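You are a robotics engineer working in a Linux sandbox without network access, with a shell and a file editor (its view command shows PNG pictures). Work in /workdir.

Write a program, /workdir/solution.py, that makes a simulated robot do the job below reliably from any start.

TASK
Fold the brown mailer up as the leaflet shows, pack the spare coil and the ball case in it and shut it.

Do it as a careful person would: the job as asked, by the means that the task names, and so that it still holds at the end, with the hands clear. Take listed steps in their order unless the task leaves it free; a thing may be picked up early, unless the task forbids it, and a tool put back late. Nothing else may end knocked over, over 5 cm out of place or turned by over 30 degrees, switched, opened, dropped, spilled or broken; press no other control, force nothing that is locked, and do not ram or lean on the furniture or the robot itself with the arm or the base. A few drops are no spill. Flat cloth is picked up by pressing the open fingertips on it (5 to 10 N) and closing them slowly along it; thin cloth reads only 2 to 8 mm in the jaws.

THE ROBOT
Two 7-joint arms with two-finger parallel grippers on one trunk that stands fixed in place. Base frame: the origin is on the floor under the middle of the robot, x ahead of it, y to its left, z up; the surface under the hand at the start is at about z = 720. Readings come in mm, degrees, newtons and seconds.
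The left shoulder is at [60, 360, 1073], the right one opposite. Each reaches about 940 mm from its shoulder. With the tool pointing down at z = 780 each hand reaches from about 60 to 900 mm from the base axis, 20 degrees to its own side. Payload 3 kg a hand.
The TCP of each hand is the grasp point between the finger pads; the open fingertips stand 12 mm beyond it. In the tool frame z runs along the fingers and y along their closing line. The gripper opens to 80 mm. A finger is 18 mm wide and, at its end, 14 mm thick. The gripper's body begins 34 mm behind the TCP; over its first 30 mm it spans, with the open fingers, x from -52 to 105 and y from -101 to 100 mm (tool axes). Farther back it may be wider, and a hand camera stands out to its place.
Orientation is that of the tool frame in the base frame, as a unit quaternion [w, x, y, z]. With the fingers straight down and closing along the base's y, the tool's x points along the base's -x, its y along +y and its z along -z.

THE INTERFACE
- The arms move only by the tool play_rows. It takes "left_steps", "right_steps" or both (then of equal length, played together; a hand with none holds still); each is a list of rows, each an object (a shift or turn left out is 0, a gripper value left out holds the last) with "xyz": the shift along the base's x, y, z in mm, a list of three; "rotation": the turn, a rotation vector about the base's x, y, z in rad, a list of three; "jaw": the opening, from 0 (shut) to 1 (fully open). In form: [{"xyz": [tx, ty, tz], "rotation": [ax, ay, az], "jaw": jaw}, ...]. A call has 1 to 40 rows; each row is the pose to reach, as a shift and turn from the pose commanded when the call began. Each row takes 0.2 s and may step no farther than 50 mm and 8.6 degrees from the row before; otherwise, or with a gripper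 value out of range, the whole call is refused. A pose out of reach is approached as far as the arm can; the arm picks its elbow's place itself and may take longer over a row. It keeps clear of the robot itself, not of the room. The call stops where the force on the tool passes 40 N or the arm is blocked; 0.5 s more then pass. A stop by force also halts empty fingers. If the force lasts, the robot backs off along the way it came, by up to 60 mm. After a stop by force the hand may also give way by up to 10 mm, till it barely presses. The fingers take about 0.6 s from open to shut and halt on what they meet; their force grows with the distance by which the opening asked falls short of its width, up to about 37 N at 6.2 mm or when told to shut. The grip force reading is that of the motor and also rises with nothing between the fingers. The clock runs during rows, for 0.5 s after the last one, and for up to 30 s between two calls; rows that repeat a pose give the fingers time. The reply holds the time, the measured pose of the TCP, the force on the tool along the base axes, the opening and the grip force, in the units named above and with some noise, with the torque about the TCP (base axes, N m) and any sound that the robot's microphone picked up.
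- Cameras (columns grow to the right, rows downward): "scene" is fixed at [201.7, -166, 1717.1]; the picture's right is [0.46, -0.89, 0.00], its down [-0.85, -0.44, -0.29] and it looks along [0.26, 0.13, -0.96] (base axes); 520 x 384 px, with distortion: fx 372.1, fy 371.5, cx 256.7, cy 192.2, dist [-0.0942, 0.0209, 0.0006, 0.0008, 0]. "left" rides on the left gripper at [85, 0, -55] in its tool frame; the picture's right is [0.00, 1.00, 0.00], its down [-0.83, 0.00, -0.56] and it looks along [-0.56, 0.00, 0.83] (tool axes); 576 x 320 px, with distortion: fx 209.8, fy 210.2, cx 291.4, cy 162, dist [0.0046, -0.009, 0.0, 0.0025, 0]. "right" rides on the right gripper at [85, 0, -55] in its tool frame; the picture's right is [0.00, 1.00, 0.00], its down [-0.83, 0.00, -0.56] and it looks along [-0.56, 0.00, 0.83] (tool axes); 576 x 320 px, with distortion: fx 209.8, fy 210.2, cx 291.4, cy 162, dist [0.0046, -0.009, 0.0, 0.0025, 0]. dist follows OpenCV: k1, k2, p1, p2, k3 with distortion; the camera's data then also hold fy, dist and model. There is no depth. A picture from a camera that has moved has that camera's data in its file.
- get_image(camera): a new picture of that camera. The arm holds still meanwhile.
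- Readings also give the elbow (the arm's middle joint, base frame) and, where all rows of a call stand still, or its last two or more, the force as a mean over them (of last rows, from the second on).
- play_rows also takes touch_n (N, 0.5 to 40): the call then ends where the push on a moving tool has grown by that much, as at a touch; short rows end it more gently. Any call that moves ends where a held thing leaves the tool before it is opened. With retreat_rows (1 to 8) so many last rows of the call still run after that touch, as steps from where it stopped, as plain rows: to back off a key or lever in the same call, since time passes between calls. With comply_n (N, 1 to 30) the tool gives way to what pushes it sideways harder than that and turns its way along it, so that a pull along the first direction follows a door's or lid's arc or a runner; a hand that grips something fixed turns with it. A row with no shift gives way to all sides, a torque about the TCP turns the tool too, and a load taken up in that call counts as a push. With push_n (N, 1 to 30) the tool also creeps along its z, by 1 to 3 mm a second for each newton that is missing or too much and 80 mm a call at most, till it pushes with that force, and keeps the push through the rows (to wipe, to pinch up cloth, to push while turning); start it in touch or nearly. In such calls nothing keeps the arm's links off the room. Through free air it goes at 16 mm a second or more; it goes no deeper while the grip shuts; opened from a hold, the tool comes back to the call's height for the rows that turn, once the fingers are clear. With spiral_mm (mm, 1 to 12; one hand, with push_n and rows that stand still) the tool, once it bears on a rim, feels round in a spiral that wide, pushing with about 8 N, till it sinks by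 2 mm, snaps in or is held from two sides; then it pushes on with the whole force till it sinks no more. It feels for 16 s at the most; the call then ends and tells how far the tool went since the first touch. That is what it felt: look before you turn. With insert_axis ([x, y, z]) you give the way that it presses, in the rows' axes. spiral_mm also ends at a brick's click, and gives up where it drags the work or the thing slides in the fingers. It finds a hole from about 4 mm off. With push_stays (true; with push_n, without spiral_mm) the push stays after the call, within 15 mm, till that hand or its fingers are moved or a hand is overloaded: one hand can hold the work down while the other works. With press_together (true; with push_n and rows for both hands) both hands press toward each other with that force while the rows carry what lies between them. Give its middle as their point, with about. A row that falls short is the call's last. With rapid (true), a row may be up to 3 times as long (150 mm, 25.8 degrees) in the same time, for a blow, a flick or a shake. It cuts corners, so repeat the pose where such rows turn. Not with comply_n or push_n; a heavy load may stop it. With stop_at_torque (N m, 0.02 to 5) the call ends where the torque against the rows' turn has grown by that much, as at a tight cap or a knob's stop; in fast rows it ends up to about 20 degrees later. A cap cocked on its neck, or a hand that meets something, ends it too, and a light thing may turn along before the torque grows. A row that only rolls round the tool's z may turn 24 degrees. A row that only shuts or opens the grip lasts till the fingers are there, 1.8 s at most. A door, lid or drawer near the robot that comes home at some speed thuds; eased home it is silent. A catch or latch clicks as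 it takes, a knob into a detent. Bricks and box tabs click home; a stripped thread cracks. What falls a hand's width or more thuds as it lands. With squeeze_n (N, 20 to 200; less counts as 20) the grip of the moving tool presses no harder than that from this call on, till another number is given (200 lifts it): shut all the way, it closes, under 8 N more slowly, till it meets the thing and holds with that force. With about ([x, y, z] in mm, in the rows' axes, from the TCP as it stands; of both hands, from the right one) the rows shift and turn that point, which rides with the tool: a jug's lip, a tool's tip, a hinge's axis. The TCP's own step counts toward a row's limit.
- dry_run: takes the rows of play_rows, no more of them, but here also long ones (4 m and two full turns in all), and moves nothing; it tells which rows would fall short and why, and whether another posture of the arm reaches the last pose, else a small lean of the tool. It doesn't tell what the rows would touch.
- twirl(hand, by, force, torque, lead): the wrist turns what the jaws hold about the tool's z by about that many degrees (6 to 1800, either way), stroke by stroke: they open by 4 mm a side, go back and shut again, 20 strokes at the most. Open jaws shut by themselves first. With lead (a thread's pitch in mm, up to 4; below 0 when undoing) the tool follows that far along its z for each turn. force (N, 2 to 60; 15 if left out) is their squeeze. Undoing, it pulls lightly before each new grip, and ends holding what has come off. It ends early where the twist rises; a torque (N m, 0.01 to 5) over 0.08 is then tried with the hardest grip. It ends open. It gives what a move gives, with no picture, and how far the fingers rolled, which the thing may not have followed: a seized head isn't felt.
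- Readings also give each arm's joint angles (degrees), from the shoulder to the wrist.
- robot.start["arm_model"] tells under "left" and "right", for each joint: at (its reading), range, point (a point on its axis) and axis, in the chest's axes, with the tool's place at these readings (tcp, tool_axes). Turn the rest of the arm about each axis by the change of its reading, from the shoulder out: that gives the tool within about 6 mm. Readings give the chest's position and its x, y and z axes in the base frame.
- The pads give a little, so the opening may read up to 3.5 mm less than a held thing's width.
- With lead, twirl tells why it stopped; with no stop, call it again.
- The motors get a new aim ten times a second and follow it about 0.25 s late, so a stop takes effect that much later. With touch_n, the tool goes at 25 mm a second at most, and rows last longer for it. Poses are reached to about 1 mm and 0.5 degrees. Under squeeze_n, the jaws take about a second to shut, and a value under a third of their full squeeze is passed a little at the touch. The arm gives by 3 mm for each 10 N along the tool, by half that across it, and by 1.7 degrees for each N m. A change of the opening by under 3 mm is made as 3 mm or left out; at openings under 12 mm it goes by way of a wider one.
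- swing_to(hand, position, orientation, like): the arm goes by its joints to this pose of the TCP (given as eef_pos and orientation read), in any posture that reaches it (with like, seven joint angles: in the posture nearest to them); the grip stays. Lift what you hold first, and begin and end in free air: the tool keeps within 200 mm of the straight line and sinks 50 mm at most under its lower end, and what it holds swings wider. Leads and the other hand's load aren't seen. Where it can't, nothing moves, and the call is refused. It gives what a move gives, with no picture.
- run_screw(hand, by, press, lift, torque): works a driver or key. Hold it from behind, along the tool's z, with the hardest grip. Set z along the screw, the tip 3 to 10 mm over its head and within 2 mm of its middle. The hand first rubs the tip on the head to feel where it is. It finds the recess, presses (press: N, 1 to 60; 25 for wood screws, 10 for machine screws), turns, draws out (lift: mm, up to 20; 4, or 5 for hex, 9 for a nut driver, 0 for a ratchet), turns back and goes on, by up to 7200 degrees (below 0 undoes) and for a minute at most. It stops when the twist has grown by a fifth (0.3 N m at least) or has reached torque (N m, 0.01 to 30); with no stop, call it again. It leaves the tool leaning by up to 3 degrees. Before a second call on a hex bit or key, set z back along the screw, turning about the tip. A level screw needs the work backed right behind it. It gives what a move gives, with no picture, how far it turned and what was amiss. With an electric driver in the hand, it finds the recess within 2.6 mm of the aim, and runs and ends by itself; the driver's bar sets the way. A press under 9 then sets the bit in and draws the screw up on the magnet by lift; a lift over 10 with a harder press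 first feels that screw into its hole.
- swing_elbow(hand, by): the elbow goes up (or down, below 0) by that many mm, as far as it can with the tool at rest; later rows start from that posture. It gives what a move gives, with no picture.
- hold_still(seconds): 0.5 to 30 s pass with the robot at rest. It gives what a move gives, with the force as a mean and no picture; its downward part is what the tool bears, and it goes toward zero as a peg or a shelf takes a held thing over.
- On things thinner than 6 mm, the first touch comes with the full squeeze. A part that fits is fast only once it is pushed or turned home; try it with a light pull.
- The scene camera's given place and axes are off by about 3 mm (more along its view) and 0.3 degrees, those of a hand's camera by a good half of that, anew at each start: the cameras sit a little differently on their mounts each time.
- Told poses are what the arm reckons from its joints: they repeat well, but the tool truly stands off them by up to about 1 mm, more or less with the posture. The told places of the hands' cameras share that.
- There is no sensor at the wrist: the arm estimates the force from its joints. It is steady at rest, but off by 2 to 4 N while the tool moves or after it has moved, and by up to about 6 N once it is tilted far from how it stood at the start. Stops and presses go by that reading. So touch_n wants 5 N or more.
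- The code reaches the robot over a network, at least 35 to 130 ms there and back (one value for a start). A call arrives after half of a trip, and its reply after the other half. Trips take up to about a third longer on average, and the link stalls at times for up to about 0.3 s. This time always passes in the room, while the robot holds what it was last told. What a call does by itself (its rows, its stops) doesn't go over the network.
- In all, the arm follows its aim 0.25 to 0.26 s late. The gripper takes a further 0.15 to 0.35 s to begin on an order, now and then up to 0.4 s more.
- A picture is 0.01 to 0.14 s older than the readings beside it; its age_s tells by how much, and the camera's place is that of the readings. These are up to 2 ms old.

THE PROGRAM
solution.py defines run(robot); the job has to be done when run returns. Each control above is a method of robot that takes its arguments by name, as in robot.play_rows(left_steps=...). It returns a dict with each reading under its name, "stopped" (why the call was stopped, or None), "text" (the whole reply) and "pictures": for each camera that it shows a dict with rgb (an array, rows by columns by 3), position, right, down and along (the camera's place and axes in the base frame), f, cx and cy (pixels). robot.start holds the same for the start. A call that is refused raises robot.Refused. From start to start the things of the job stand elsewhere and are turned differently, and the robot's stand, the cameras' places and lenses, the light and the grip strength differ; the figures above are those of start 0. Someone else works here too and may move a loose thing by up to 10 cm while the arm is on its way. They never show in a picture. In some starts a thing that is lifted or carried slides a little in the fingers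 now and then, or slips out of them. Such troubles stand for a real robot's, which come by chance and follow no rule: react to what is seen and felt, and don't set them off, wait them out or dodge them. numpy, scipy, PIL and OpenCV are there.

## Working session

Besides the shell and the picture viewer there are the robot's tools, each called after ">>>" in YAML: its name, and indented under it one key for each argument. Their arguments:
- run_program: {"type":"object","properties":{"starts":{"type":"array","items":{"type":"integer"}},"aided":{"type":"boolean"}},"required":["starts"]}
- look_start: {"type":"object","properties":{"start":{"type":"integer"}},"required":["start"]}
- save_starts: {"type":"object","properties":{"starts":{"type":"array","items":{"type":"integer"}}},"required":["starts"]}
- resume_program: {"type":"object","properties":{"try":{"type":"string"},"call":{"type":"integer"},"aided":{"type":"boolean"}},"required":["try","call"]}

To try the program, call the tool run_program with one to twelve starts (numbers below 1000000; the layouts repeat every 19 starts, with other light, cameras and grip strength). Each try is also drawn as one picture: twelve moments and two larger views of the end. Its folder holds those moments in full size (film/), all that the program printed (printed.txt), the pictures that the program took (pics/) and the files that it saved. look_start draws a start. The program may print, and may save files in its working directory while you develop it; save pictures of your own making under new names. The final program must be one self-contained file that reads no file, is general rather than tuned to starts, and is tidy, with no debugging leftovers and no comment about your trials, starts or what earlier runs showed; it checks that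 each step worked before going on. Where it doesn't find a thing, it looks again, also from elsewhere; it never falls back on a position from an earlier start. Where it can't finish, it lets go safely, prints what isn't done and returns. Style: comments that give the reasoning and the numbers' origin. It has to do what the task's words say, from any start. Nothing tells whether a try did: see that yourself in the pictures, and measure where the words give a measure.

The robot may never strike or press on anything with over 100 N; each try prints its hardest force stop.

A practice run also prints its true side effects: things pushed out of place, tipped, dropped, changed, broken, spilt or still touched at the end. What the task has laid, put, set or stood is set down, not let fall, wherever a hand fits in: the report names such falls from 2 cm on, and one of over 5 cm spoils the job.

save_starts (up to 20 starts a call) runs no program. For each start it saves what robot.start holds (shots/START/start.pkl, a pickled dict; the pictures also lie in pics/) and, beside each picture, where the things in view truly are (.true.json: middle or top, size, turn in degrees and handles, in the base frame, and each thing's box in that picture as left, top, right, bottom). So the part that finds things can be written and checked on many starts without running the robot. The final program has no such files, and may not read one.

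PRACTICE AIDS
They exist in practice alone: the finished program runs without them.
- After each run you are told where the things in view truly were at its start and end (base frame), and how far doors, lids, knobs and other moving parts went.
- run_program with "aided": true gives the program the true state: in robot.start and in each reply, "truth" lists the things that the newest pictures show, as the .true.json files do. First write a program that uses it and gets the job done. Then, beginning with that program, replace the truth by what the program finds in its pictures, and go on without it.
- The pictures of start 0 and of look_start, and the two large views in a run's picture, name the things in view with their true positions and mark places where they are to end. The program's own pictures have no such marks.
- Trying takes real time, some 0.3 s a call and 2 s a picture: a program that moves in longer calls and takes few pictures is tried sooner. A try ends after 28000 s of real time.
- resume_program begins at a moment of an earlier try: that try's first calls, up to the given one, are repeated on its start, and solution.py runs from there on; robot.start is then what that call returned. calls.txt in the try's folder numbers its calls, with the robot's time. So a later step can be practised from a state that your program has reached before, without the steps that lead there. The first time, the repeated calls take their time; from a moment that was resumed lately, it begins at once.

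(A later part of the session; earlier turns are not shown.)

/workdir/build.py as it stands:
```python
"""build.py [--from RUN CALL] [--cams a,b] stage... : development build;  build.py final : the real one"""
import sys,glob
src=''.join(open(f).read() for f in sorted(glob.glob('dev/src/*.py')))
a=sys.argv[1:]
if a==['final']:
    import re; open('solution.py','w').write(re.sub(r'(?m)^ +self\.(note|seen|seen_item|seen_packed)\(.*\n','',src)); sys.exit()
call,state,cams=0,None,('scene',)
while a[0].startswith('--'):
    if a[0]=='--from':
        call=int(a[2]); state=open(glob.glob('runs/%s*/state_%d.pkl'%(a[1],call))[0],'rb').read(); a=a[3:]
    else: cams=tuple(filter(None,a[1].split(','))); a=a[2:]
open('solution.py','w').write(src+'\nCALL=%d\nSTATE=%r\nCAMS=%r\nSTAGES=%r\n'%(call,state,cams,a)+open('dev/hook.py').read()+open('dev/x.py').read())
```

```bash
cd /workdir && cat dev/src/60_shut.py dev/src/70_flow.py
```

```text
    def take_for_packing(self, name):
        """A grip that is too wide or too slanting for the box serves to put the thing where it can be taken anew."""
        for _ in range(2):
            hand = self.take(name)
            now, narrow = self.arms.at(hand), self.arms.width(hand) < min(ITEMS[name].widths.values()) + 5
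            if narrow and abs(now.lean @ heading(now.camera) - PACK_LEAN) < 4:
                return hand
            self.set_aside(name, hand)
        raise Trouble("the %s could not be taken the right way" % name)

    def pack(self, name):
        hand = self.take_for_packing(name)
        side, now = SIDE[hand], self.arms.at(hand, self.box)
        place = Pose((ITEMS[name].x, -2), 22.5, -90, (0, -PACK_LEAN)).on_tip()
        low = now.but(z=now.z + 24)
        beside = place.but(xy=(side * 260, -15), z=low.z)
        self.go(hand, low, low.but(xy=(side * max(side * low.xy[0], 260), low.xy[1])), low.but(xy=beside.xy), beside, step=25)
        self.go(hand, beside.but(xy=(side * 160, -15)), beside.but(xy=(side * 145, -15), z=98), place.but(z=98), step=25)
        try:
            self.go(hand, place, step=8, knocks=0)
        except Trouble:
            if self.arms.width(hand) > 20:
                self.go(hand, place.but(z=98), step=10)
                self.set_aside(name, hand)
            raise
        self.note("low")
        self.arms.grip(hand, self.arms.width(hand) + 7)
        self.go(hand, place.but(z=100))

    def is_packed(self, name):
        """Look into the box from above, and say whether the thing's colour shows on its floor."""
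        self.arms.travel({"left": Pose((0, -25), 190, -90, jaw=80)}, self.box, 190)
        view = View(*self.snapshot("left"), self.edge)
        floor = view.mask(set_on_table([prism(((-78, -48), (78, -48), (78, 48), (-78, 48)), 0, ITEM_HEIGHT)], self.mailer))
        share = view.maps[name][floor].sum() / view.mask(ITEMS[name].shape(self.mailer)).sum()
        self.seen_packed(name, share)
        self.retire("left")
        return share > 0.4

    def wing(self, side, angle=157, z=128):
        hand = SIDE_HAND[side]

        def behind(degrees, gap=0.0, s=44):
            x, y = turned((s, CARD / 2 + gap + 10), -degrees)
            front = np.interp(degrees, (20, 140), (0, 28))
            out = np.interp(degrees, (20, 140), (50, 40))
            return Pose((side * (77 + x), HALF_BASE_Y + y), z, -90, (side * out, -front), jaw=0).on_tip()

        start = behind(0, 12)
        self.go(hand, start.but(xy=(side * 225, -15), z=140), start.but(xy=start.xy + (side * 70, 0)), start)
        self.go(hand, *map(behind, np.linspace(0, 30, 6)), step=3)
        self.note("broken")
        self.go(hand, *map(behind, np.linspace(30, angle, 18)), step=6)
        self.arms.wait(10)
        self.note("over")
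        self.go(hand, *map(behind, np.linspace(angle, 70, 6)), step=15)
        self.go(hand, behind(70).but(xy=(side * 200, -15), z=140))
        self.retire(hand)
        self.note("wing")

    @staticmethod
    def on_flap(lid, flap, along, off=0.0):
        """(y, z) of a point that rides on the tuck flap: so far from its crease and off its outer face."""
        return vec(HALF_BASE_Y, CARD / 2 + WALL) + LID * heading(90 + lid) + turned((along, -off), 90 + lid + flap)

    def bend_flap(self, hand, angle=85, x=0, along=35, lean=-15):
        def pinch(flap, press=4):
            y, z = self.on_flap(0, flap, along)
            rotation = Rotation.from_euler("x", flap, degrees=True) * self.lid_grip(hand, 90, lean=lean).rotation()
            return Pose.of((SIDE[hand] * x, y), z - press, rotation)

        self.take_lid(hand, x, 163 + along, lean)
        self.lid_hand = None
        self.go(hand, *map(pinch, np.linspace(0, angle, 19)), step=4)
        self.arms.wait(9)
        self.note("flap over")
        self.go(hand, *(pinch(a, 0) for a in np.linspace(angle - 5, 0.6 * angle, 7)))
        self.arms.grip(hand, 40)
        self.go(hand, self.arms.at(hand, self.box).backed(50), step=15)
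        self.go(hand, Pose((SIDE[hand] * 170, -40), 220, -90 + SIDE[hand] * 45))
        self.retire(hand)
        self.note("flap")

    def astride_lid(self, hand, front, rear, sag=2.0):
        """The pose that puts the inner edges of the two fingertips at these points (y, z)."""
        y, z = (front + rear) / 2
        lean = np.degrees(np.arctan2(*(rear - front)[::-1]))
        return Pose((0, y), z - sag, 90 - SIDE[hand] * 90, (0, -lean), jaw=min(np.linalg.norm(rear - front), 80)).on_tip()

    def shut(self, hand):
        def on_lid(lid, along):
            return vec(HALF_BASE_Y, CARD / 2 + WALL) + turned((along, -CARD / 2), 90 + lid)

        def folding(lid, flap, opening=66):
            front = self.on_flap(lid, flap, 34, CARD / 2)
            return self.astride_lid(hand, front, front + opening * heading(lid - 36))

        def closing(lid, flap=111):
            return self.astride_lid(hand, self.on_flap(lid, flap, 34, CARD / 2), on_lid(lid, 62))

        def pressing(lid, lean, sag=2):
            rear = on_lid(lid, 62)
            return self.astride_lid(hand, rear - closing(0).jaw * heading(lean), rear, sag)

        # A lid that has been down before hangs low. The front finger draws it up again, so the flap clears the front wall.
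        lid, flap = self.mailer["lid"], self.mailer["tuck flap"]
        up = min(lid, 38)
        self.arms.travel({hand: folding(lid, flap - 17)}, self.box, height=240)
        self.go(hand, *map(folding, np.linspace(lid, up, 14), np.linspace(flap - 7, 105, 14)), step=4)
        self.note("folded")
        self.go(hand, *(folding(up, 105, opening) for opening in (62, 58, 54, 50)), closing(up + 4, 108), yielding=True)
        self.note("gripped")
        self.go(hand, *map(closing, [*np.arange(up + 8, 62, 2.7), 64]), step=5, yielding=True)
        self.note("entry")
        self.go(hand, pressing(68, 17), pressing(73, 11), pressing(80, 5), step=3, yielding=True)
        self.note("in")
        for a in ((90, 0, 3), (90, 0, 8)):
            self.go(hand, pressing(*a), step=2, yielding=True)
            self.note("press %s" % (a,))
        self.arms.wait(3)
        self.go(hand, pressing(90, 0, 0), pressing(90, 0, -4), step=2, yielding=True)
        self.go(hand, pressing(90, 0, -20), step=2, yielding=True)
        self.retire(hand)

    def attempts(self, count=3):
        """Count the tries of a step, and give up after the last."""
        for self.retries in range(count):
            yield
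        raise Trouble("it did not work in %d tries" % count)

    def dare(self, action, *arguments):
        """Carry out a move. If it goes wrong, get the hands clear, so that a look can tell what came of it."""
        try:
            action(*arguments)
            return True
        except Trouble as trouble:
            print("Trouble: %s." % trouble)
            self.note("trouble: %s" % trouble)
            self.back_off()
            return False

    def fold(self, crease, least, angles, action, *arguments):
        """Repeat the action till the crease is seen to rest at the least angle or more. angles: where it may come to rest."""
        for _ in self.attempts():
            self.dare(action, *arguments)
            self.look([{crease: angle} for angle in angles])
            if self.mailer[crease] >= least:
                return

    def lay_out(self):
        self.survey()
        for _ in self.attempts(8):
            blocking = [name for name in ITEMS if self.in_the_way(name)]
            try:
                if blocking:
                    self.set_aside(blocking[0], self.take(blocking[0]))
                elif not self.placed():
                    self.slide_blank()
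                self.retire()
                views = self.look()
            except Trouble as trouble:
                print("Trouble: %s." % trouble)
                self.note("trouble: %s" % trouble)
                self.back_off()
                self.survey()
                continue
            if self.placed() and not any(map(self.in_the_way, ITEMS)):
                # Each camera sits askew by about a pixel. The flat blank, placed by both together, shows by how much.
                self.mailer, _ = refine(views, "card", mailer_shape, {**self.mailer, **dict.fromkeys(CAMERA_SHIFTS, 0)},
                                        dict.fromkeys(CAMERA_SHIFTS, 2))
                self.laid_out = True
                return

    def loosen_sides(self):
        for hand, side in SIDE.items():
            self.fold(hand + " inner wall", 15, range(0, 50, 7), self.loosen_side, side)

    def raise_front(self):
        self.fold("front wall", 70, range(0, 101, 10), self.front_wall)

    def turn_ears_in(self):
        for hand, side in SIDE.items():
            self.fold(hand + " back ear", 65, range(0, 101, 10), self.back_ear, side)
        for hand, side in SIDE.items():
            # Against the card behind it, a look tells only whether this ear still sticks out. So the stroke has to be whole too.
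            crease = hand + " front ear"
            for _ in self.attempts():
                whole = self.dare(self.front_ear, side)
                self.look([{crease: 87}, {crease: -22}])
                if whole and self.mailer[crease] > 55:
                    break

    def raise_back(self):
        for _ in self.attempts():
            self.dare(self.back_wall)
            self.look([{"back wall": angle} for angle in range(0, 70, 5)])
            if self.lid_hand:
                self.dare(self.stand_back_wall)
                self.look([{"back wall": angle} for angle in range(0, 101, 5)])
                if self.mailer["back wall"] > 78:
                    return
                self.drop_lid()
                self.look([{"back wall": angle} for angle in range(0, 101, 5)])

    def hold_lid(self, hand, *grip):
        """Have this hand, or none, steady the box by its lid."""
        if self.lid_hand not in (None, hand):
            self.drop_lid()
            self.look()
        if self.lid_hand != hand:
            self.take_lid(hand, *grip)
            self.look()

    def lock_side(self, hand):
        creases = [hand + name for name in (" outer wall", " wall top", " inner wall")]
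        outcomes = [dict(zip(creases, angles)) for angles in
                    ((90, 85, 95), (70, 60, 85), (51, 39, 72), (48, 3, 42), (25, 10, 55), (0, 0, 55), (0, 0, 28))]

        def raise_and_roll():
            if self.mailer.get(creases[0], 0) < 20:
                self.raise_side(SIDE[hand])
            self.roll_side(SIDE[hand])

        self.hold_lid(OTHER[hand])
        for _ in self.attempts():
            self.dare(raise_and_roll)
            # A wall that is not locked springs out again, which shows best from nearly above it.
            now = self.arms.at(hand, self.box)
            self.go(hand, now.but(xy=(SIDE[hand] * 110, now.xy[1])))
            self.look(outcomes)
            self.retire(hand)
            if self.mailer[creases[0]] > 78:
                return

    def put_in(self, name):
        self.hold_lid(None)
        for _ in self.attempts(4):
            self.dare(self.pack, name)
            self.retire()
            self.look()
            if self.is_packed(name):
                return
            self.find_again(name)

    def turn_wings_in(self):
        """A wing's angle shows only from the other side, so both are judged when both hands are free again."""
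        angles = (92, 75, 55, 30, 0)
        for _ in self.attempts():
            for hand, side in SIDE.items():
                if self.mailer[hand + " wing"] < 82:
                    self.hold_lid(OTHER[hand], 30, 198)
                    if self.dare(self.wing, side):
                        self.mailer[hand + " wing"] = angles[0]
            self.drop_lid()
            self.look([{"left wing": left, "right wing": right} for left in angles for right in angles])
            if min(self.mailer[hand + " wing"] for hand in SIDE) >= 82:
                return

    def shut_lid(self):
        self.fold("tuck flap", 30, range(0, 71, 10), self.bend_flap, "left")
        outcomes = [{"lid": 90, "tuck flap": 90}] + [{"lid": lid, "tuck flap": flap} for lid in range(0, 80, 15) for flap in (45, 65)]
        for _ in self.attempts():
            self.dare(self.shut, "left")
            self.arms.wait(5)
            self.look(outcomes)
            if self.mailer["lid"] > 78 and self.mailer["tuck flap"] > 78:
                return

    def steps(self):
        return [("lay the blank out between the arms", self.lay_out),
                ("loosen the side walls", self.loosen_sides),
                ("raise the front wall", self.raise_front),
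                ("turn the ears in", self.turn_ears_in),
                ("raise the back wall", self.raise_back),
                ("roll the left wall over and lock it", lambda: self.lock_side("left")),
                ("roll the right wall over and lock it", lambda: self.lock_side("right")),
                ("pack the ball case", lambda: self.put_in("case")),
                ("pack the spare coil", lambda: self.put_in("coil")),
                ("turn the lid's wings in", self.turn_wings_in),
                ("shut the lid and tuck its flap in", self.shut_lid)]


def run(robot):
    job = Job(robot)
    steps = job.steps()
    for number, (name, step) in enumerate(steps):
        try:
            step()
        except (Trouble, robot.Refused) as trouble:
            print("Could not %s: %s." % (name, trouble))
            print("Not done: %s." % "; ".join(name for name, _ in steps[number:]))
            job.lid_hand = None
            with suppress(Trouble, robot.Refused):
                job.back_off()
            return
    print("The mailer is folded, packed and shut.")
```

```bash
cd /workdir && cat dev/hook.py && cat dev/x.py && cat sum.sh && cat dev/ed.py && ls runs | tail -20
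```

```text
import pickle, os, zlib
LOG = open('log.txt', 'w')
np.set_printoptions(precision=1, suppress=True, linewidth=200)
def log(*a):
    LOG.write(' '.join(str(x) for x in a) + '\n'); LOG.flush()
class Proxy:
    def __init__(s, robot, n):
        s.r, s.n, s.start, s.Refused, s.T, s.rec = robot, n, robot.start, robot.Refused, {}, []
        s.seen(robot.start)
    def seen(s, r):
        t = r.get('truth'); s.new = {}
        if t:
            for x in (t['things'] if isinstance(t, dict) else t): s.new[x['name'].replace('brown mailer ', '')] = x
        s.T.update(s.new)
    def __getattr__(s, k):
        def f(**kw):
            r = getattr(s.r, k)(**kw); s.n += 1; s.seen(r); s.last = r
            if k == 'play_rows':
                s.rec.append((s.n, kw, {h: r[h + '_joint angles'] for h in SHOULDER}, {h: (r[h + '_eef_pos'], r[h + '_orientation']) for h in SHOULDER}))
                extra = [l for l in r['text'].split('\n') if not l.startswith(('left_', 'right_', 'chest', 'clock', 'left joints', 'right joints', 'truth', 'stops so far'))]
                if extra: log('   !', s.n, [e.split(' (the readings')[0][:200] for e in extra])
            return r
        return f
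def ini(k): return ''.join(w[0] for w in k.split())
def note(self, tag='', cams=None):
    p = self.arms.robot; T = {}
    for c in CAMS if cams is None else cams:
        r = p.get_image(camera=c); T.update(p.new)
    m = T.get('brown mailer'); r = self.arms.reading
    s = '%d t=%.0f %s:' % (p.n, r['clock'], tag)
    if m and self.mailer: s += ' box(%.0f %.0f %.0f)%s' % (*self.box.local(m['centre'][:2]), wrap(m['yaw'] - self.box.yaw), ' z%.0f tilt%s' % (m['centre'][2] - 721, m['tilt']) if m['tilt'] or m['centre'][2] > 722.5 else '')
    old = vars(self).setdefault('noted', {}); new = {k: v['now'] for k, v in sorted(T.items()) if 'now' in v and abs(v['now'] - old.get(k, 0)) > 2.5}; old.update(new)
    s += ' ' + ' '.join('%s=%.0f' % (ini(k), v) for k, v in new.items()) + ' || '
    for h in SHOULDER:
        if not self.mailer or self.arms.aim[h].z > 300: continue
        a, b = self.arms.measured(h, self.box), self.arms.at(h, self.box); F = np.array(r[h + '_wrist_force']); q = r[h + '_joint angles']
        s += '%s(%.0f %.0f %.0f) e(%.0f %.0f %.0f) F(%.0f %.0f %.0f) w%.0f | ' % (h[0], *a.xy, a.z, *(a.position() - b.position()), *turned(F[:2], -self.box.yaw), F[2], r[h + '_gripper_width'])
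    log(s.replace('-0 ','0 ').replace('-0)','0)'))
Job.note = note
_snap = Job.snapshot
def snapshot(self, hand):
    r = _snap(self, hand); p = self.arms.robot; self.shots = (getattr(self, 'shots', []) + [(r, dict(p.new))])[-8:]; return r
Job.snapshot = snapshot
def recent(self, n):
    T = {}
    for _, t in self.shots[-n:]: T.update(t)
    return T
def seen(self, views, guesses, st, found):
    p = self.arms.robot; T = recent(self, len(views)); m = T.get('brown mailer'); unsure = {k for g in guesses for k in g}
    pickle.dump(([s for s, _ in self.shots[-len(views):]], self.edge, self.mailer, guesses, T), open('look_%03d.pkl' % p.n, 'wb'))
    s = '%d t=%.0f LOOK %.2f (%.0f %.0f %.0f)' % (p.n, self.arms.reading['clock'], found, st['x'], st['y'], st['yaw'])
    if m: s += ' err(%.1f %.1f %.1f)' % (*frame_of(st).local(m['centre'][:2]), wrap(m['yaw'] - st['yaw']))
    for k in CREASES:
        t = T.get(k.replace(' wing', ' lid wing'), {}).get('now')
        if k in unsure or (t is not None and abs(t - st.get(k, 0)) > 8): s += ' %s=%.0f/%s' % (ini(k), st.get(k, 0), '?' if t is None else '%.0f' % t)
    log(s)
def seen_packed(self, name, share):
    p = self.arms.robot; m = recent(self, 1).get({'coil': 'spare coil', 'case': 'ball case'}[name])
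    pickle.dump((self.shots[-1], self.edge, self.mailer, name), open('packed_%03d.pkl' % p.n, 'wb'))
    log(p.n, 'PACKED %s %.2f' % (name, share), m and np.r_[self.box.local(m['centre'][:2]), m['centre'][2] - 720, m['tilt'] or 0])
Job.seen_packed = seen_packed
Job.seen = seen
def seen_item(self, name, view, st, score, found):
    m = recent(self, 1).get({'coil': 'spare coil', 'case': 'ball case'}[name]); p = self.arms.robot
    pickle.dump((self.shots[-1], self.edge, self.mailer, name), open('item_%03d.pkl' % p.n, 'wb'))
    log(p.n, 'ITEM %s %.2f %.2f (%.0f %.0f %.0f)' % (name, score, found, st['x'], st['y'], st['yaw']), m and 'err(%.1f %.1f %.0f)' % (m['centre'][0] - st['x'], m['centre'][1] - st['y'], wrap(2 * (m['yaw'] - st['yaw'])) / 2))
Job.seen_item = seen_item
def true_frame(job, cams=('scene',)):
    p = job.arms.robot
    for c in cams: p.get_image(camera=c)
    m = p.T['brown mailer']; job.mailer.update(x=m['centre'][0], y=m['centre'][1], yaw=m['yaw'])
def run(robot):
    p = Proxy(robot, CALL); job = Job(p)
    if STATE:
        st = pickle.loads(zlib.decompress(STATE))
        job.arms.aim = {h: Pose(**v) for h, v in st.pop('aim').items()}; job.arms.jaw = st.pop('jaw'); vars(job).update(st)
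        if job.plan is not None: pl = Plan.__new__(Plan); pl.ground = job.plan; job.plan = pl
    try:
        for stage in [x for s in STAGES for x in (range(*[int(v) for v in s.split(':')]) if s[0].isdigit() else [s])]:
            if isinstance(stage, int): job.steps()[stage][1]()
            else: exec(stage, globals(), {'job': job, 'p': p})
            st = {k: v for k, v in vars(job).items() if k not in ('arms', 'shots')}
            st['plan'] = job.plan and (job.plan.ground > .5); st['jaw'] = job.arms.jaw; st['aim'] = {h: vars(v) for h, v in job.arms.aim.items()}
            open('state_%d.pkl' % p.n, 'wb').write(zlib.compress(pickle.dumps(st))); log('== call', p.n, 'after', stage)
    except Trouble as e:
        log('TROUBLE', e); job.note('trouble', ('scene', 'left', 'right'))
    except Exception:
        import traceback; log(''.join(traceback.format_exc().splitlines(True)[-7:]))
    finally:
        pickle.dump(p.rec, open('rec.pkl', 'wb'))
def brief(job, h, tag=''):
    a, b = job.arms.measured(h, job.box), job.arms.at(h, job.box); r = job.arms.reading; F = np.array(r[h + '_wrist_force'])
    log(job.arms.robot.n, tag, 'cmd', np.r_[b.xy, b.z], 'is', np.r_[a.xy, a.z], 'F', np.r_[turned(F[:2], -job.box.yaw), F[2]], 'w', r[h + '_gripper_width'], 'T', np.array(r[h + '_torque']).round(2).tolist())
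def brief(job, h, tag=''):
    a, b = job.arms.measured(h), job.arms.at(h); r = job.arms.reading; F = np.array(r[h + '_wrist_force'])
    log(job.arms.robot.n, 't=%.0f' % r['clock'], tag, 'cmd', np.r_[b.xy, b.z], 'is', np.r_[a.xy, a.z], 'F', F, 'w', r[h + '_gripper_width'], np.array(r[h + '_joint angles']).round(), np.array(r[h + '_elbow']).round())
def here(job):
    job.arms.aim = {h: job.arms.measured(h) for h in SHOULDER}; job.arms.jaw = dict.fromkeys(SHOULDER)
# sum.sh RUN : short account of every start of a run
cd /workdir; for d in runs/$1_*; do echo "## $d: $(grep -c '==' $d/log.txt) stages, $(grep -oE 't=[0-9]+' $d/log.txt | tail -1), look err max $(grep -oE 'LOOK.*err\([^)]*\)' $d/log.txt | sed -E 's/.*err\(//;s/\)//' | awk '{for(i=1;i<4;i++){a=$i<0?-$i:$i; if(a>m[i])m[i]=a}}END{print m[1],m[2],m[3]}'), looks $(grep -c LOOK $d/log.txt), presses $(grep -c ' press:' $d/log.txt)"; grep -E "TROUBLE|rouble|!|Error|PACKED" $d/log.txt | cut -c1-${2:-210}; grep LOOK $d/log.txt | tail -1; done
def sub(p,*pairs):
    p='/workdir/dev/src/'+p; s=open(p).read()
    for a,b in pairs:
        assert s.count(a)==1,(p,a,s.count(a)); s=s.replace(a,b)
    open(p,'w').write(s)
072_start26
072_start32
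072_start36
073_start32
074_start32
075_start32
076_start32
077_start19
077_start20
077_start32
077_start36
078_start19
079_start32
080_start32
081_start21
081_start23
081_start24
081_start27
081_start28
081_start29
```

```bash
cd /workdir && python3 build.py '0:11' && ls runs/081_start21 | grep -v pkl && cat runs/081_start21/printed.txt | head
```

```text
calls.txt
film
film.png
log.txt
pics
printed.txt
solution.py
```

>>> run_program:
  starts: [30,31,33,34,35,37]
  aided: true

```text
start 30: the program ran to its end; ended at 945 s after 504 calls; force stops 2, the hardest at 40 N; side effects: none; picture: runs/082_start30/film.png
truly, at the start (base frame, mm): brown mailer middle [504.0, -37.0, 721.0], turned 26.0 degrees; spare coil middle [603.0, 268.0, 729.0], turned 33.0 degrees; brown mailer inside top [502.0, -34.0, 723.0], turned 26.0 degrees; ball case middle [537.0, -367.0, 729.0], turned 96.0 degrees; brown mailer left front ear middle [442.0, -158.0, 721.0], turned to -0.0 degrees (shut 90.0, open 0.0); brown mailer front wall middle [540.0, -112.0, 721.0], turned to 0.0 degrees (shut 90.0, open 0.0); brown mailer right lid wing middle [521.0, 154.0, 721.0], turned to 0.0 degrees (shut 90.0, open 0.0); brown mailer right back ear middle [565.0, 83.0, 721.0], turned to 0.0 degrees (shut 90.0, open 0.0); brown mailer left outer wall middle [397.0, -89.0, 721.0], turned to -0.0 degrees (shut 90.0, open 0.0); brown mailer left wall top middle [366.0, -104.0, 721.0], turned to -0.0 degrees (shut 90.0, open 0.0); brown mailer left inner wall middle [336.0, -119.0, 721.0], turned to -0.0 degrees (shut 90.0, open 0.0); brown mailer right inner wall middle [671.0, 44.0, 721.0], turned to 0.0 degrees (shut 90.0, open 0.0); brown mailer right wall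 top middle [641.0, 30.0, 721.0], turned to 0.0 degrees (shut 90.0, open 0.0); brown mailer right front ear middle [636.0, -63.0, 721.0], turned to -0.0 degrees (shut 90.0, open 0.0); brown mailer right outer wall middle [611.0, 15.0, 721.0], turned to -0.0 degrees (shut 90.0, open 0.0); brown mailer lid middle [432.0, 111.0, 721.0], turned to -0.0 degrees (shut 90.0, open 0.0)
truly, at the end (base frame, mm): brown mailer left wall top middle [504.0, 111.0, 783.0], turned to 88.1 degrees (shut 90.0, open 0.0); brown mailer right wall top middle [499.0, -59.0, 783.0], turned to 89.0 degrees (shut 90.0, open 0.0); brown mailer left outer wall middle [504.0, 114.0, 752.0], turned to 89.5 degrees (shut 90.0, open 0.0); brown mailer left lid wing middle [505.0, 102.0, 758.0], turned to 91.7 degrees (shut 90.0, open 0.0); brown mailer right outer wall middle [499.0, -63.0, 752.0], turned to 89.5 degrees (shut 90.0, open 0.0); brown mailer left inner wall middle [504.0, 107.0, 753.0], turned to 91.2 degrees (shut 90.0, open 0.0); brown mailer right lid wing middle [500.0, -51.0, 758.0], turned to 91.9 degrees (shut 90.0, open 0.0); brown mailer right inner wall middle [499.0, -56.0, 753.0], turned to 90.4 degrees (shut 90.0, open 0.0); brown mailer lid middle [502.0, 26.0, 780.0], turned to 91.5 degrees (shut 90.0, open 0.0); brown mailer back wall middle [553.0, 24.0, 752.0], turned to 91.1 degrees (shut 90.0, open 0.0); brown mailer front wall middle [449.0, 27.0, 752.0], turned to 89.3 degrees (shut 90.0, open 0.0)
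truly, parts that move: brown mailer left front ear turns from 90 (shut) to 0 (open) degrees: -0 at the start, -28.6 to 142.2 on the way, 89.4 at the end; brown mailer front wall turns from 90 (shut) to 0 (open) degrees: 0 at the start, 0 to 147.2 on the way, 89.3 at the end; brown mailer right lid wing turns from 90 (shut) to 0 (open) degrees: 0 at the start, 0 to 154.2 on the way, 91.9 at the end; brown mailer right back ear turns from 90 (shut) to 0 (open) degrees: 0 at the start, 0 to 144.4 on the way, 89.4 at the end; brown mailer left outer wall turns from 90 (shut) to 0 (open) degrees: -0 at the start, -1.3 to 90.5 on the way, 89.5 at the end; brown mailer left wall top turns from 90 (shut) to 0 (open) degrees: -0 at the start, -0.9 to 90 on the way, 88.1 at the end; brown mailer left inner wall turns from 90 (shut) to 0 (open) degrees: -0 at the start, -0 to 128.7 on the way, 91.2 at the end; brown mailer right inner wall turns from 90 (shut) to 0 (open) degrees: 0 at the start, 0 to 137.1 on the way, 90.4 at the end
Trouble: stopped in row 1 (right hand): the force on the tool passed its limit at 40 N (the readings are from after the stop); the commanded pose is now the measured one.

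start 31: the program ran to its end; ended at 1025 s after 564 calls; force stops 2, the hardest at 40 N; side effects: none; picture: runs/082_start31/film.png
truly, at the start (base frame, mm): brown mailer middle [412.0, 16.0, 721.0], turned -78.0 degrees; spare coil middle [576.0, 246.0, 729.0], turned 111.0 degrees; brown mailer inside top [416.0, 16.0, 723.0], turned -78.0 degrees; ball case middle [616.0, -269.0, 729.0], turned 99.0 degrees; brown mailer left back ear middle [470.0, 138.0, 721.0], turned to 0.0 degrees (shut 90.0, open 0.0); brown mailer left lid wing middle [553.0, 147.0, 721.0], turned to 0.0 degrees (shut 90.0, open 0.0); brown mailer left wall top middle [381.0, 165.0, 721.0], turned to 0.0 degrees (shut 90.0, open 0.0); brown mailer left outer wall middle [388.0, 132.0, 721.0], turned to -0.0 degrees (shut 90.0, open 0.0); brown mailer left inner wall middle [374.0, 198.0, 721.0], turned to 0.0 degrees (shut 90.0, open 0.0); brown mailer back wall middle [494.0, 33.0, 721.0], turned to -0.0 degrees (shut 90.0, open 0.0); brown mailer lid middle [573.0, 50.0, 721.0], turned to -0.0 degrees (shut 90.0, open 0.0); brown mailer right inner wall middle [451.0, -167.0, 721.0], turned to 0.0 degrees (shut 90.0, open 0.0); brown mailer right wall top middle [444.0, -134.0, 721.0], turned to 0.0 degrees (shut 90.0, open 0.0); brown mailer tuck flap middle [649.0, 66.0, 721.0], turned to -0.0 degrees (shut 90.0, open 0.0); brown mailer right back ear middle [515.0, -73.0, 721.0], turned to 0.0 degrees (shut 90.0, open 0.0); brown mailer right outer wall middle [437.0, -101.0, 721.0], turned to -0.0 degrees (shut 90.0, open 0.0)
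truly, at the end (base frame, mm): brown mailer left wall top middle [517.0, 112.0, 783.0], turned to 81.3 degrees (shut 90.0, open 0.0); brown mailer right wall top middle [508.0, -58.0, 783.0], turned to 87.6 degrees (shut 90.0, open 0.0); brown mailer left outer wall middle [517.0, 115.0, 752.0], turned to 89.6 degrees (shut 90.0, open 0.0); brown mailer right outer wall middle [507.0, -62.0, 752.0], turned to 89.5 degrees (shut 90.0, open 0.0); brown mailer left inner wall middle [516.0, 108.0, 754.0], turned to 98.0 degrees (shut 90.0, open 0.0); brown mailer right lid wing middle [509.0, -49.0, 758.0], turned to 92.1 degrees (shut 90.0, open 0.0); brown mailer right inner wall middle [508.0, -55.0, 753.0], turned to 91.7 degrees (shut 90.0, open 0.0); brown mailer lid middle [512.0, 27.0, 780.0], turned to 91.5 degrees (shut 90.0, open 0.0); brown mailer front wall middle [459.0, 30.0, 752.0], turned to 89.3 degrees (shut 90.0, open 0.0); leaflet middle [821.0, -16.0, 853.0], turned -92.0 degrees
truly, parts that move: brown mailer left back ear turns from 90 (shut) to 0 (open) degrees: 0 at the start, 0 to 146.6 on the way, 89.5 at the end; brown mailer left lid wing turns from 90 (shut) to 0 (open) degrees: 0 at the start, 0 to 153.9 on the way, 91.4 at the end; brown mailer left wall top turns from 90 (shut) to 0 (open) degrees: 0 at the start, 0 to 83.4 on the way, 81.3 at the end; brown mailer left outer wall turns from 90 (shut) to 0 (open) degrees: -0 at the start, -0.6 to 90.5 on the way, 89.6 at the end; brown mailer left inner wall turns from 90 (shut) to 0 (open) degrees: 0 at the start, 0 to 131.2 on the way, 98 at the end; brown mailer back wall turns from 90 (shut) to 0 (open) degrees: -0 at the start, -0 to 91.3 on the way, 91.1 at the end; brown mailer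 lid turns from 90 (shut) to 0 (open) degrees: -0 at the start, -5.8 to 91.5 on the way, 91.5 at the end; brown mailer right inner wall turns from 90 (shut) to 0 (open) degrees: 0 at the start, 0 to 138 on the way, 91.7 at the end
Trouble: stopped in row 6 (right hand): the force on the tool passed its limit at 40 N (the readings are from after the stop); the commanded pose is now the measured one.
Trouble: the flap slipped off the finger.
Trouble: the coil is not between the fingers.

start 33: the program ran to its end; ended at 916 s after 488 calls; force stops 0; side effects: none; picture: runs/082_start33/film.png
truly, at the start (base frame, mm): brown mailer middle [573.0, 5.0, 721.0], turned -142.0 degrees; spare coil middle [497.0, 309.0, 729.0], turned 108.0 degrees; brown mailer inside top [576.0, 2.0, 723.0], turned -142.0 degrees; ball case middle [630.0, -275.0, 729.0], turned 145.0 degrees; brown mailer right inner wall middle [427.0, -110.0, 721.0], turned to 0.0 degrees (shut 90.0, open 0.0); brown mailer right back ear middle [539.0, -126.0, 721.0], turned to 0.0 degrees (shut 90.0, open 0.0); brown mailer right wall top middle [453.0, -89.0, 721.0], turned to 0.0 degrees (shut 90.0, open 0.0); brown mailer right lid wing middle [597.0, -186.0, 721.0], turned to 0.0 degrees (shut 90.0, open 0.0); brown mailer right outer wall middle [479.0, -69.0, 721.0], turned to -0.0 degrees (shut 90.0, open 0.0); brown mailer right front ear middle [438.0, 2.0, 721.0], turned to -0.0 degrees (shut 90.0, open 0.0); brown mailer back wall middle [624.0, -61.0, 721.0], turned to -0.0 degrees (shut 90.0, open 0.0); brown mailer left front ear middle [608.0, 136.0, 721.0], turned to -0.0 degrees (shut 90.0, open 0.0); brown mailer lid middle [675.0, -124.0, 721.0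], turned to -0.0 degrees (shut 90.0, open 0.0); brown mailer tuck flap middle [723.0, -186.0, 721.0], turned to -0.0 degrees (shut 90.0, open 0.0); brown mailer left inner wall middle [719.0, 120.0, 721.0], turned to 0.0 degrees (shut 90.0, open 0.0); brown mailer left wall top middle [693.0, 99.0, 721.0], turned to 0.0 degrees (shut 90.0, open 0.0)
truly, at the end (base frame, mm): brown mailer right wall top middle [501.0, -58.0, 783.0], turned to 88.3 degrees (shut 90.0, open 0.0); brown mailer left wall top middle [506.0, 113.0, 783.0], turned to 88.0 degrees (shut 90.0, open 0.0); brown mailer left outer wall middle [506.0, 116.0, 752.0], turned to 89.5 degrees (shut 90.0, open 0.0); brown mailer right outer wall middle [501.0, -61.0, 752.0], turned to 89.5 degrees (shut 90.0, open 0.0); brown mailer left lid wing middle [507.0, 104.0, 758.0], turned to 90.5 degrees (shut 90.0, open 0.0); brown mailer right lid wing middle [503.0, -49.0, 758.0], turned to 92.4 degrees (shut 90.0, open 0.0); brown mailer left inner wall middle [506.0, 109.0, 753.0], turned to 91.4 degrees (shut 90.0, open 0.0); brown mailer right inner wall middle [502.0, -54.0, 753.0], turned to 91.0 degrees (shut 90.0, open 0.0); brown mailer lid middle [504.0, 28.0, 780.0], turned to 91.5 degrees (shut 90.0, open 0.0); brown mailer back wall middle [556.0, 26.0, 752.0], turned to 91.1 degrees (shut 90.0, open 0.0); brown mailer front wall middle [451.0, 29.0, 752.0], turned to 89.3 degrees (shut 90.0, open 0.0)
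truly, parts that move: brown mailer right inner wall turns from 90 (shut) to 0 (open) degrees: 0 at the start, 0 to 135.8 on the way, 91 at the end; brown mailer right back ear turns from 90 (shut) to 0 (open) degrees: 0 at the start, 0 to 145.7 on the way, 89.4 at the end; brown mailer right wall top turns from 90 (shut) to 0 (open) degrees: 0 at the start, -0.8 to 90 on the way, 88.3 at the end; brown mailer right lid wing turns from 90 (shut) to 0 (open) degrees: 0 at the start, 0 to 155.2 on the way, 92.4 at the end; brown mailer right outer wall turns from 90 (shut) to 0 (open) degrees: -0 at the start, -0.2 to 90.5 on the way, 89.5 at the end; brown mailer right front ear turns from 90 (shut) to 0 (open) degrees: -0 at the start, -29.7 to 142.4 on the way, 89.4 at the end; brown mailer back wall turns from 90 (shut) to 0 (open) degrees: -0 at the start, -0 to 91.3 on the way, 91.1 at the end; brown mailer left front ear turns from 90 (shut) to 0 (open) degrees: -0 at the start, -29.7 to 142.7 on the way, 89.4 at the end

start 34: the program ran to its end; ended at 581 s after 341 calls; force stops 1, the hardest at 40 N; side effects: none; picture: runs/082_start34/film.png
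truly, at the start (base frame, mm): brown mailer middle [491.0, 86.0, 721.0], turned -125.0 degrees; spare coil middle [633.0, 281.0, 729.0], turned -51.0 degrees; brown mailer inside top [494.0, 84.0, 723.0], turned -125.0 degrees; ball case middle [600.0, -195.0, 729.0], turned -172.0 degrees; brown mailer left front ear middle [487.0, 222.0, 721.0], turned to -0.0 degrees (shut 90.0, open 0.0); brown mailer left outer wall middle [560.0, 183.0, 721.0], turned to -0.0 degrees (shut 90.0, open 0.0); brown mailer left wall top middle [579.0, 211.0, 721.0], turned to 0.0 degrees (shut 90.0, open 0.0); brown mailer left inner wall middle [599.0, 238.0, 721.0], turned to 0.0 degrees (shut 90.0, open 0.0); brown mailer front wall middle [423.0, 134.0, 721.0], turned to 0.0 degrees (shut 90.0, open 0.0); brown mailer left back ear middle [620.0, 127.0, 721.0], turned to 0.0 degrees (shut 90.0, open 0.0); brown mailer right lid wing middle [568.0, -90.0, 721.0], turned to 0.0 degrees (shut 90.0, open 0.0); brown mailer tuck flap middle [688.0, -54.0, 721.0], turned to -0.0 degrees (shut 90.0, open 0.0); brown mailer back wall middle [559.0, 38.0, 721.0], turned to -0.0 degrees (shut 90.0, open 0.0); brown mailer right front ear middle [362.0, 45.0, 721.0], turned to -0.0 degrees (shut 90.0, open 0.0); brown mailer lid middle [625.0, -9.0, 721.0], turned to -0.0 degrees (shut 90.0, open 0.0); brown mailer right outer wall middle [422.0, -11.0, 721.0], turned to -0.0 degrees (shut 90.0, open 0.0)
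truly, at the end (base frame, mm): brown mailer middle [508.0, 21.0, 733.0], turned -92.0 degrees; spare coil middle [525.0, 360.0, 729.0], turned -51.0 degrees; brown mailer inside top [513.0, 21.0, 734.0], turned -92.0 degrees; ball case middle [505.0, -321.0, 729.0], turned -172.0 degrees; brown mailer left inner wall middle [517.0, 203.0, 748.0], turned to 28.6 degrees (shut 90.0, open 0.0); brown mailer right inner wall middle [506.0, -161.0, 747.0], turned to 28.1 degrees (shut 90.0, open 0.0); brown mailer left front ear middle [488.0, 109.0, 769.0], turned to 85.2 degrees (shut 90.0, open 0.0); brown mailer right front ear middle [482.0, -65.0, 769.0], turned to 85.1 degrees (shut 90.0, open 0.0); brown mailer left wall top middle [513.0, 174.0, 733.0], turned to 1.2 degrees (shut 90.0, open 0.0); brown mailer right wall top middle [504.0, -131.0, 733.0], turned to 0.7 degrees (shut 90.0, open 0.0); brown mailer left outer wall middle [512.0, 140.0, 733.0], turned to -0.0 degrees (shut 90.0, open 0.0); brown mailer right outer wall middle [505.0, -98.0, 733.0], turned to 0.0 degrees (shut 90.0, open 0.0); brown mailer left back ear middle [591.0, 105.0, 745.0], turned to 85.9 degrees (shut 90.0, open 0.0); brown mailer right back ear middle [586.0, -68.0, 745.0], turned to 85.3 degrees (shut 90.0, open 0.0); brown mailer front wall middle [462.0, 23.0, 774.0], turned to 87.2 degrees (shut 90.0, open 0.0); brown mailer left lid wing middle [675.0, 116.0, 722.0], turned to 0.5 degrees (shut 90.0, open 0.0)
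truly, parts that move: brown mailer left front ear turns from 90 (shut) to 0 (open) degrees: -0 at the start, -30.1 to 143.7 on the way, 85.2 at the end; brown mailer left outer wall turns from 90 (shut) to 0 (open) degrees: -0 at the start, -0.2 to 0.8 on the way, -0 at the end; brown mailer left wall top turns from 90 (shut) to 0 (open) degrees: 0 at the start, -0.3 to 4.6 on the way, 1.2 at the end; brown mailer left inner wall turns from 90 (shut) to 0 (open) degrees: 0 at the start, 0 to 56.4 on the way, 28.6 at the end; brown mailer front wall turns from 90 (shut) to 0 (open) degrees: 0 at the start, -0.1 to 147.5 on the way, 87.2 at the end; brown mailer left back ear turns from 90 (shut) to 0 (open) degrees: 0 at the start, 0 to 144.5 on the way, 85.9 at the end; brown mailer right lid wing turns from 90 (shut) to 0 (open) degrees: 0 at the start, 0 to 0.8 on the way, 0.6 at the end; brown mailer tuck flap turns from 90 (shut) to 0 (open) degrees: -0 at the start, -0.1 to -0 on the way, -0.1 at the end

start 35: the program ran to its end; ended at 974 s after 536 calls; force stops 0; side effects: none; picture: runs/082_start35/film.png
truly, at the start (base frame, mm): brown mailer middle [635.0, -32.0, 721.0], turned 71.0 degrees; spare coil middle [893.0, 382.0, 729.0], turned 63.0 degrees; brown mailer inside top [631.0, -31.0, 723.0], turned 71.0 degrees; ball case middle [795.0, -177.0, 729.0], turned -162.0 degrees; brown mailer left inner wall middle [574.0, -208.0, 721.0], turned to 0.0 degrees (shut 90.0, open 0.0); brown mailer left wall top middle [585.0, -177.0, 721.0], turned to 0.0 degrees (shut 90.0, open 0.0); brown mailer left back ear middle [523.0, -108.0, 721.0], turned to 0.0 degrees (shut 90.0, open 0.0); brown mailer left outer wall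 middle [596.0, -145.0, 721.0], turned to -0.0 degrees (shut 90.0, open 0.0); brown mailer left lid wing middle [447.0, -72.0, 721.0], turned to 0.0 degrees (shut 90.0, open 0.0); brown mailer left front ear middle [677.0, -161.0, 721.0], turned to -0.0 degrees (shut 90.0, open 0.0); brown mailer back wall middle [557.0, -5.0, 721.0], turned to -0.0 degrees (shut 90.0, open 0.0); brown mailer lid middle [480.0, 22.0, 721.0], turned to -0.0 degrees (shut 90.0, open 0.0); brown mailer tuck flap middle [407.0, 47.0, 721.0], turned to -0.0 degrees (shut 90.0, open 0.0); brown mailer front wall middle [713.0, -59.0, 721.0], turned to 0.0 degrees (shut 90.0, open 0.0)
truly, at the end (base frame, mm): brown mailer right wall top middle [544.0, -62.0, 783.0], turned to 87.8 degrees (shut 90.0, open 0.0); brown mailer left wall top middle [550.0, 108.0, 783.0], turned to 88.3 degrees (shut 90.0, open 0.0); brown mailer right outer wall middle [544.0, -66.0, 752.0], turned to 89.5 degrees (shut 90.0, open 0.0); brown mailer left outer wall middle [550.0, 111.0, 752.0], turned to 89.5 degrees (shut 90.0, open 0.0); brown mailer left lid wing middle [551.0, 99.0, 758.0], turned to 91.7 degrees (shut 90.0, open 0.0); brown mailer right lid wing middle [546.0, -53.0, 758.0], turned to 92.9 degrees (shut 90.0, open 0.0); brown mailer right inner wall middle [544.0, -59.0, 753.0], turned to 91.5 degrees (shut 90.0, open 0.0); brown mailer left inner wall middle [550.0, 104.0, 753.0], turned to 91.0 degrees (shut 90.0, open 0.0); brown mailer lid middle [547.0, 23.0, 780.0], turned to 91.5 degrees (shut 90.0, open 0.0); brown mailer front wall middle [494.0, 25.0, 752.0], turned to 89.3 degrees (shut 90.0, open 0.0); brown mailer back wall middle [599.0, 21.0, 752.0], turned to 91.1 degrees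 (shut 90.0, open 0.0)
truly, parts that move: brown mailer left inner wall turns from 90 (shut) to 0 (open) degrees: 0 at the start, 0 to 131.9 on the way, 91 at the end; brown mailer left wall top turns from 90 (shut) to 0 (open) degrees: 0 at the start, -0.9 to 90.2 on the way, 88.3 at the end; brown mailer left back ear turns from 90 (shut) to 0 (open) degrees: 0 at the start, 0 to 146.5 on the way, 89.4 at the end; brown mailer left outer wall turns from 90 (shut) to 0 (open) degrees: -0 at the start, -1.3 to 90.5 on the way, 89.5 at the end; brown mailer left lid wing turns from 90 (shut) to 0 (open) degrees: 0 at the start, 0 to 154.3 on the way, 91.7 at the end; brown mailer left front ear turns from 90 (shut) to 0 (open) degrees: -0 at the start, -28.4 to 143.1 on the way, 89.4 at the end; brown mailer back wall turns from 90 (shut) to 0 (open) degrees: -0 at the start, -0.1 to 91.3 on the way, 91.1 at the end; brown mailer lid turns from 90 (shut) to 0 (open) degrees: -0 at the start, -4.8 to 91.5 on the way, 91.5 at the end

start 37: the program ran to its end; ended at 949 s after 512 calls; force stops 0; side effects: none; picture: runs/082_start37/film.png
truly, at the start (base frame, mm): brown mailer middle [485.0, 96.0, 721.0], turned 116.0 degrees; spare coil middle [576.0, 363.0, 729.0], turned -66.0 degrees; brown mailer inside top [482.0, 94.0, 723.0], turned 116.0 degrees; ball case middle [702.0, -296.0, 729.0], turned 25.0 degrees; brown mailer right front ear middle [512.0, 228.0, 721.0], turned to -0.0 degrees (shut 90.0, open 0.0); brown mailer right inner wall middle [405.0, 263.0, 721.0], turned to 0.0 degrees (shut 90.0, open 0.0); brown mailer right wall top middle [419.0, 233.0, 721.0], turned to 0.0 degrees (shut 90.0, open 0.0); brown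 mailer right outer wall middle [434.0, 203.0, 721.0], turned to 0.0 degrees (shut 90.0, open 0.0); brown mailer front wall middle [560.0, 132.0, 721.0], turned to 0.0 degrees (shut 90.0, open 0.0); brown mailer left inner wall middle [566.0, -72.0, 721.0], turned to 0.0 degrees (shut 90.0, open 0.0); leaflet middle [901.0, -41.0, 853.0], turned -92.0 degrees; brown mailer left wall top middle [552.0, -42.0, 721.0], turned to 0.0 degrees (shut 90.0, open 0.0); brown mailer left outer wall middle [537.0, -11.0, 721.0], turned to -0.0 degrees (shut 90.0, open 0.0); brown mailer left front ear middle [606.0, 34.0, 721.0], turned to -0.0 degrees (shut 90.0, open 0.0); brown mailer right back ear middle [365.0, 158.0, 721.0], turned to 0.0 degrees (shut 90.0, open 0.0); brown mailer left back ear middle [459.0, -37.0, 721.0], turned to 0.0 degrees (shut 90.0, open 0.0)
truly, at the end (base frame, mm): brown mailer left wall top middle [520.0, 111.0, 783.0], turned to 83.5 degrees (shut 90.0, open 0.0); brown mailer right wall top middle [512.0, -60.0, 783.0], turned to 87.0 degrees (shut 90.0, open 0.0); brown mailer right outer wall middle [512.0, -63.0, 752.0], turned to 89.5 degrees (shut 90.0, open 0.0); brown mailer left outer wall middle [520.0, 114.0, 752.0], turned to 89.6 degrees (shut 90.0, open 0.0); brown mailer right lid wing middle [514.0, -51.0, 758.0], turned to 92.1 degrees (shut 90.0, open 0.0); brown mailer left inner wall middle [520.0, 107.0, 753.0], turned to 95.7 degrees (shut 90.0, open 0.0); brown mailer right inner wall middle [512.0, -56.0, 753.0], turned to 92.3 degrees (shut 90.0, open 0.0); brown mailer lid middle [516.0, 25.0, 780.0], turned to 91.5 degrees (shut 90.0, open 0.0); brown mailer back wall middle [568.0, 23.0, 752.0], turned to 91.1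 degrees (shut 90.0, open 0.0); brown mailer front wall middle [463.0, 28.0, 752.0], turned to 89.3 degrees (shut 90.0, open 0.0)
truly, parts that move: brown mailer right front ear turns from 90 (shut) to 0 (open) degrees: -0 at the start, -32.8 to 142.4 on the way, 89.4 at the end; brown mailer right inner wall turns from 90 (shut) to 0 (open) degrees: 0 at the start, 0 to 137.6 on the way, 92.3 at the end; brown mailer right wall top turns from 90 (shut) to 0 (open) degrees: 0 at the start, -0.9 to 88.8 on the way, 87 at the end; brown mailer right outer wall turns from 90 (shut) to 0 (open) degrees: 0 at the start, -0.2 to 90.5 on the way, 89.5 at the end; brown mailer front wall turns from 90 (shut) to 0 (open) degrees: 0 at the start, 0 to 148.1 on the way, 89.3 at the end; brown mailer left inner wall turns from 90 (shut) to 0 (open) degrees: 0 at the start, 0 to 128.8 on the way, 95.7 at the end; brown mailer left wall top turns from 90 (shut) to 0 (open) degrees: 0 at the start, -0.8 to 85.6 on the way, 83.5 at the end; brown mailer left outer wall turns from 90 (shut) to 0 (open) degrees: -0 at the start, -0.6 to 90.5 on the way, 89.6 at the end
```

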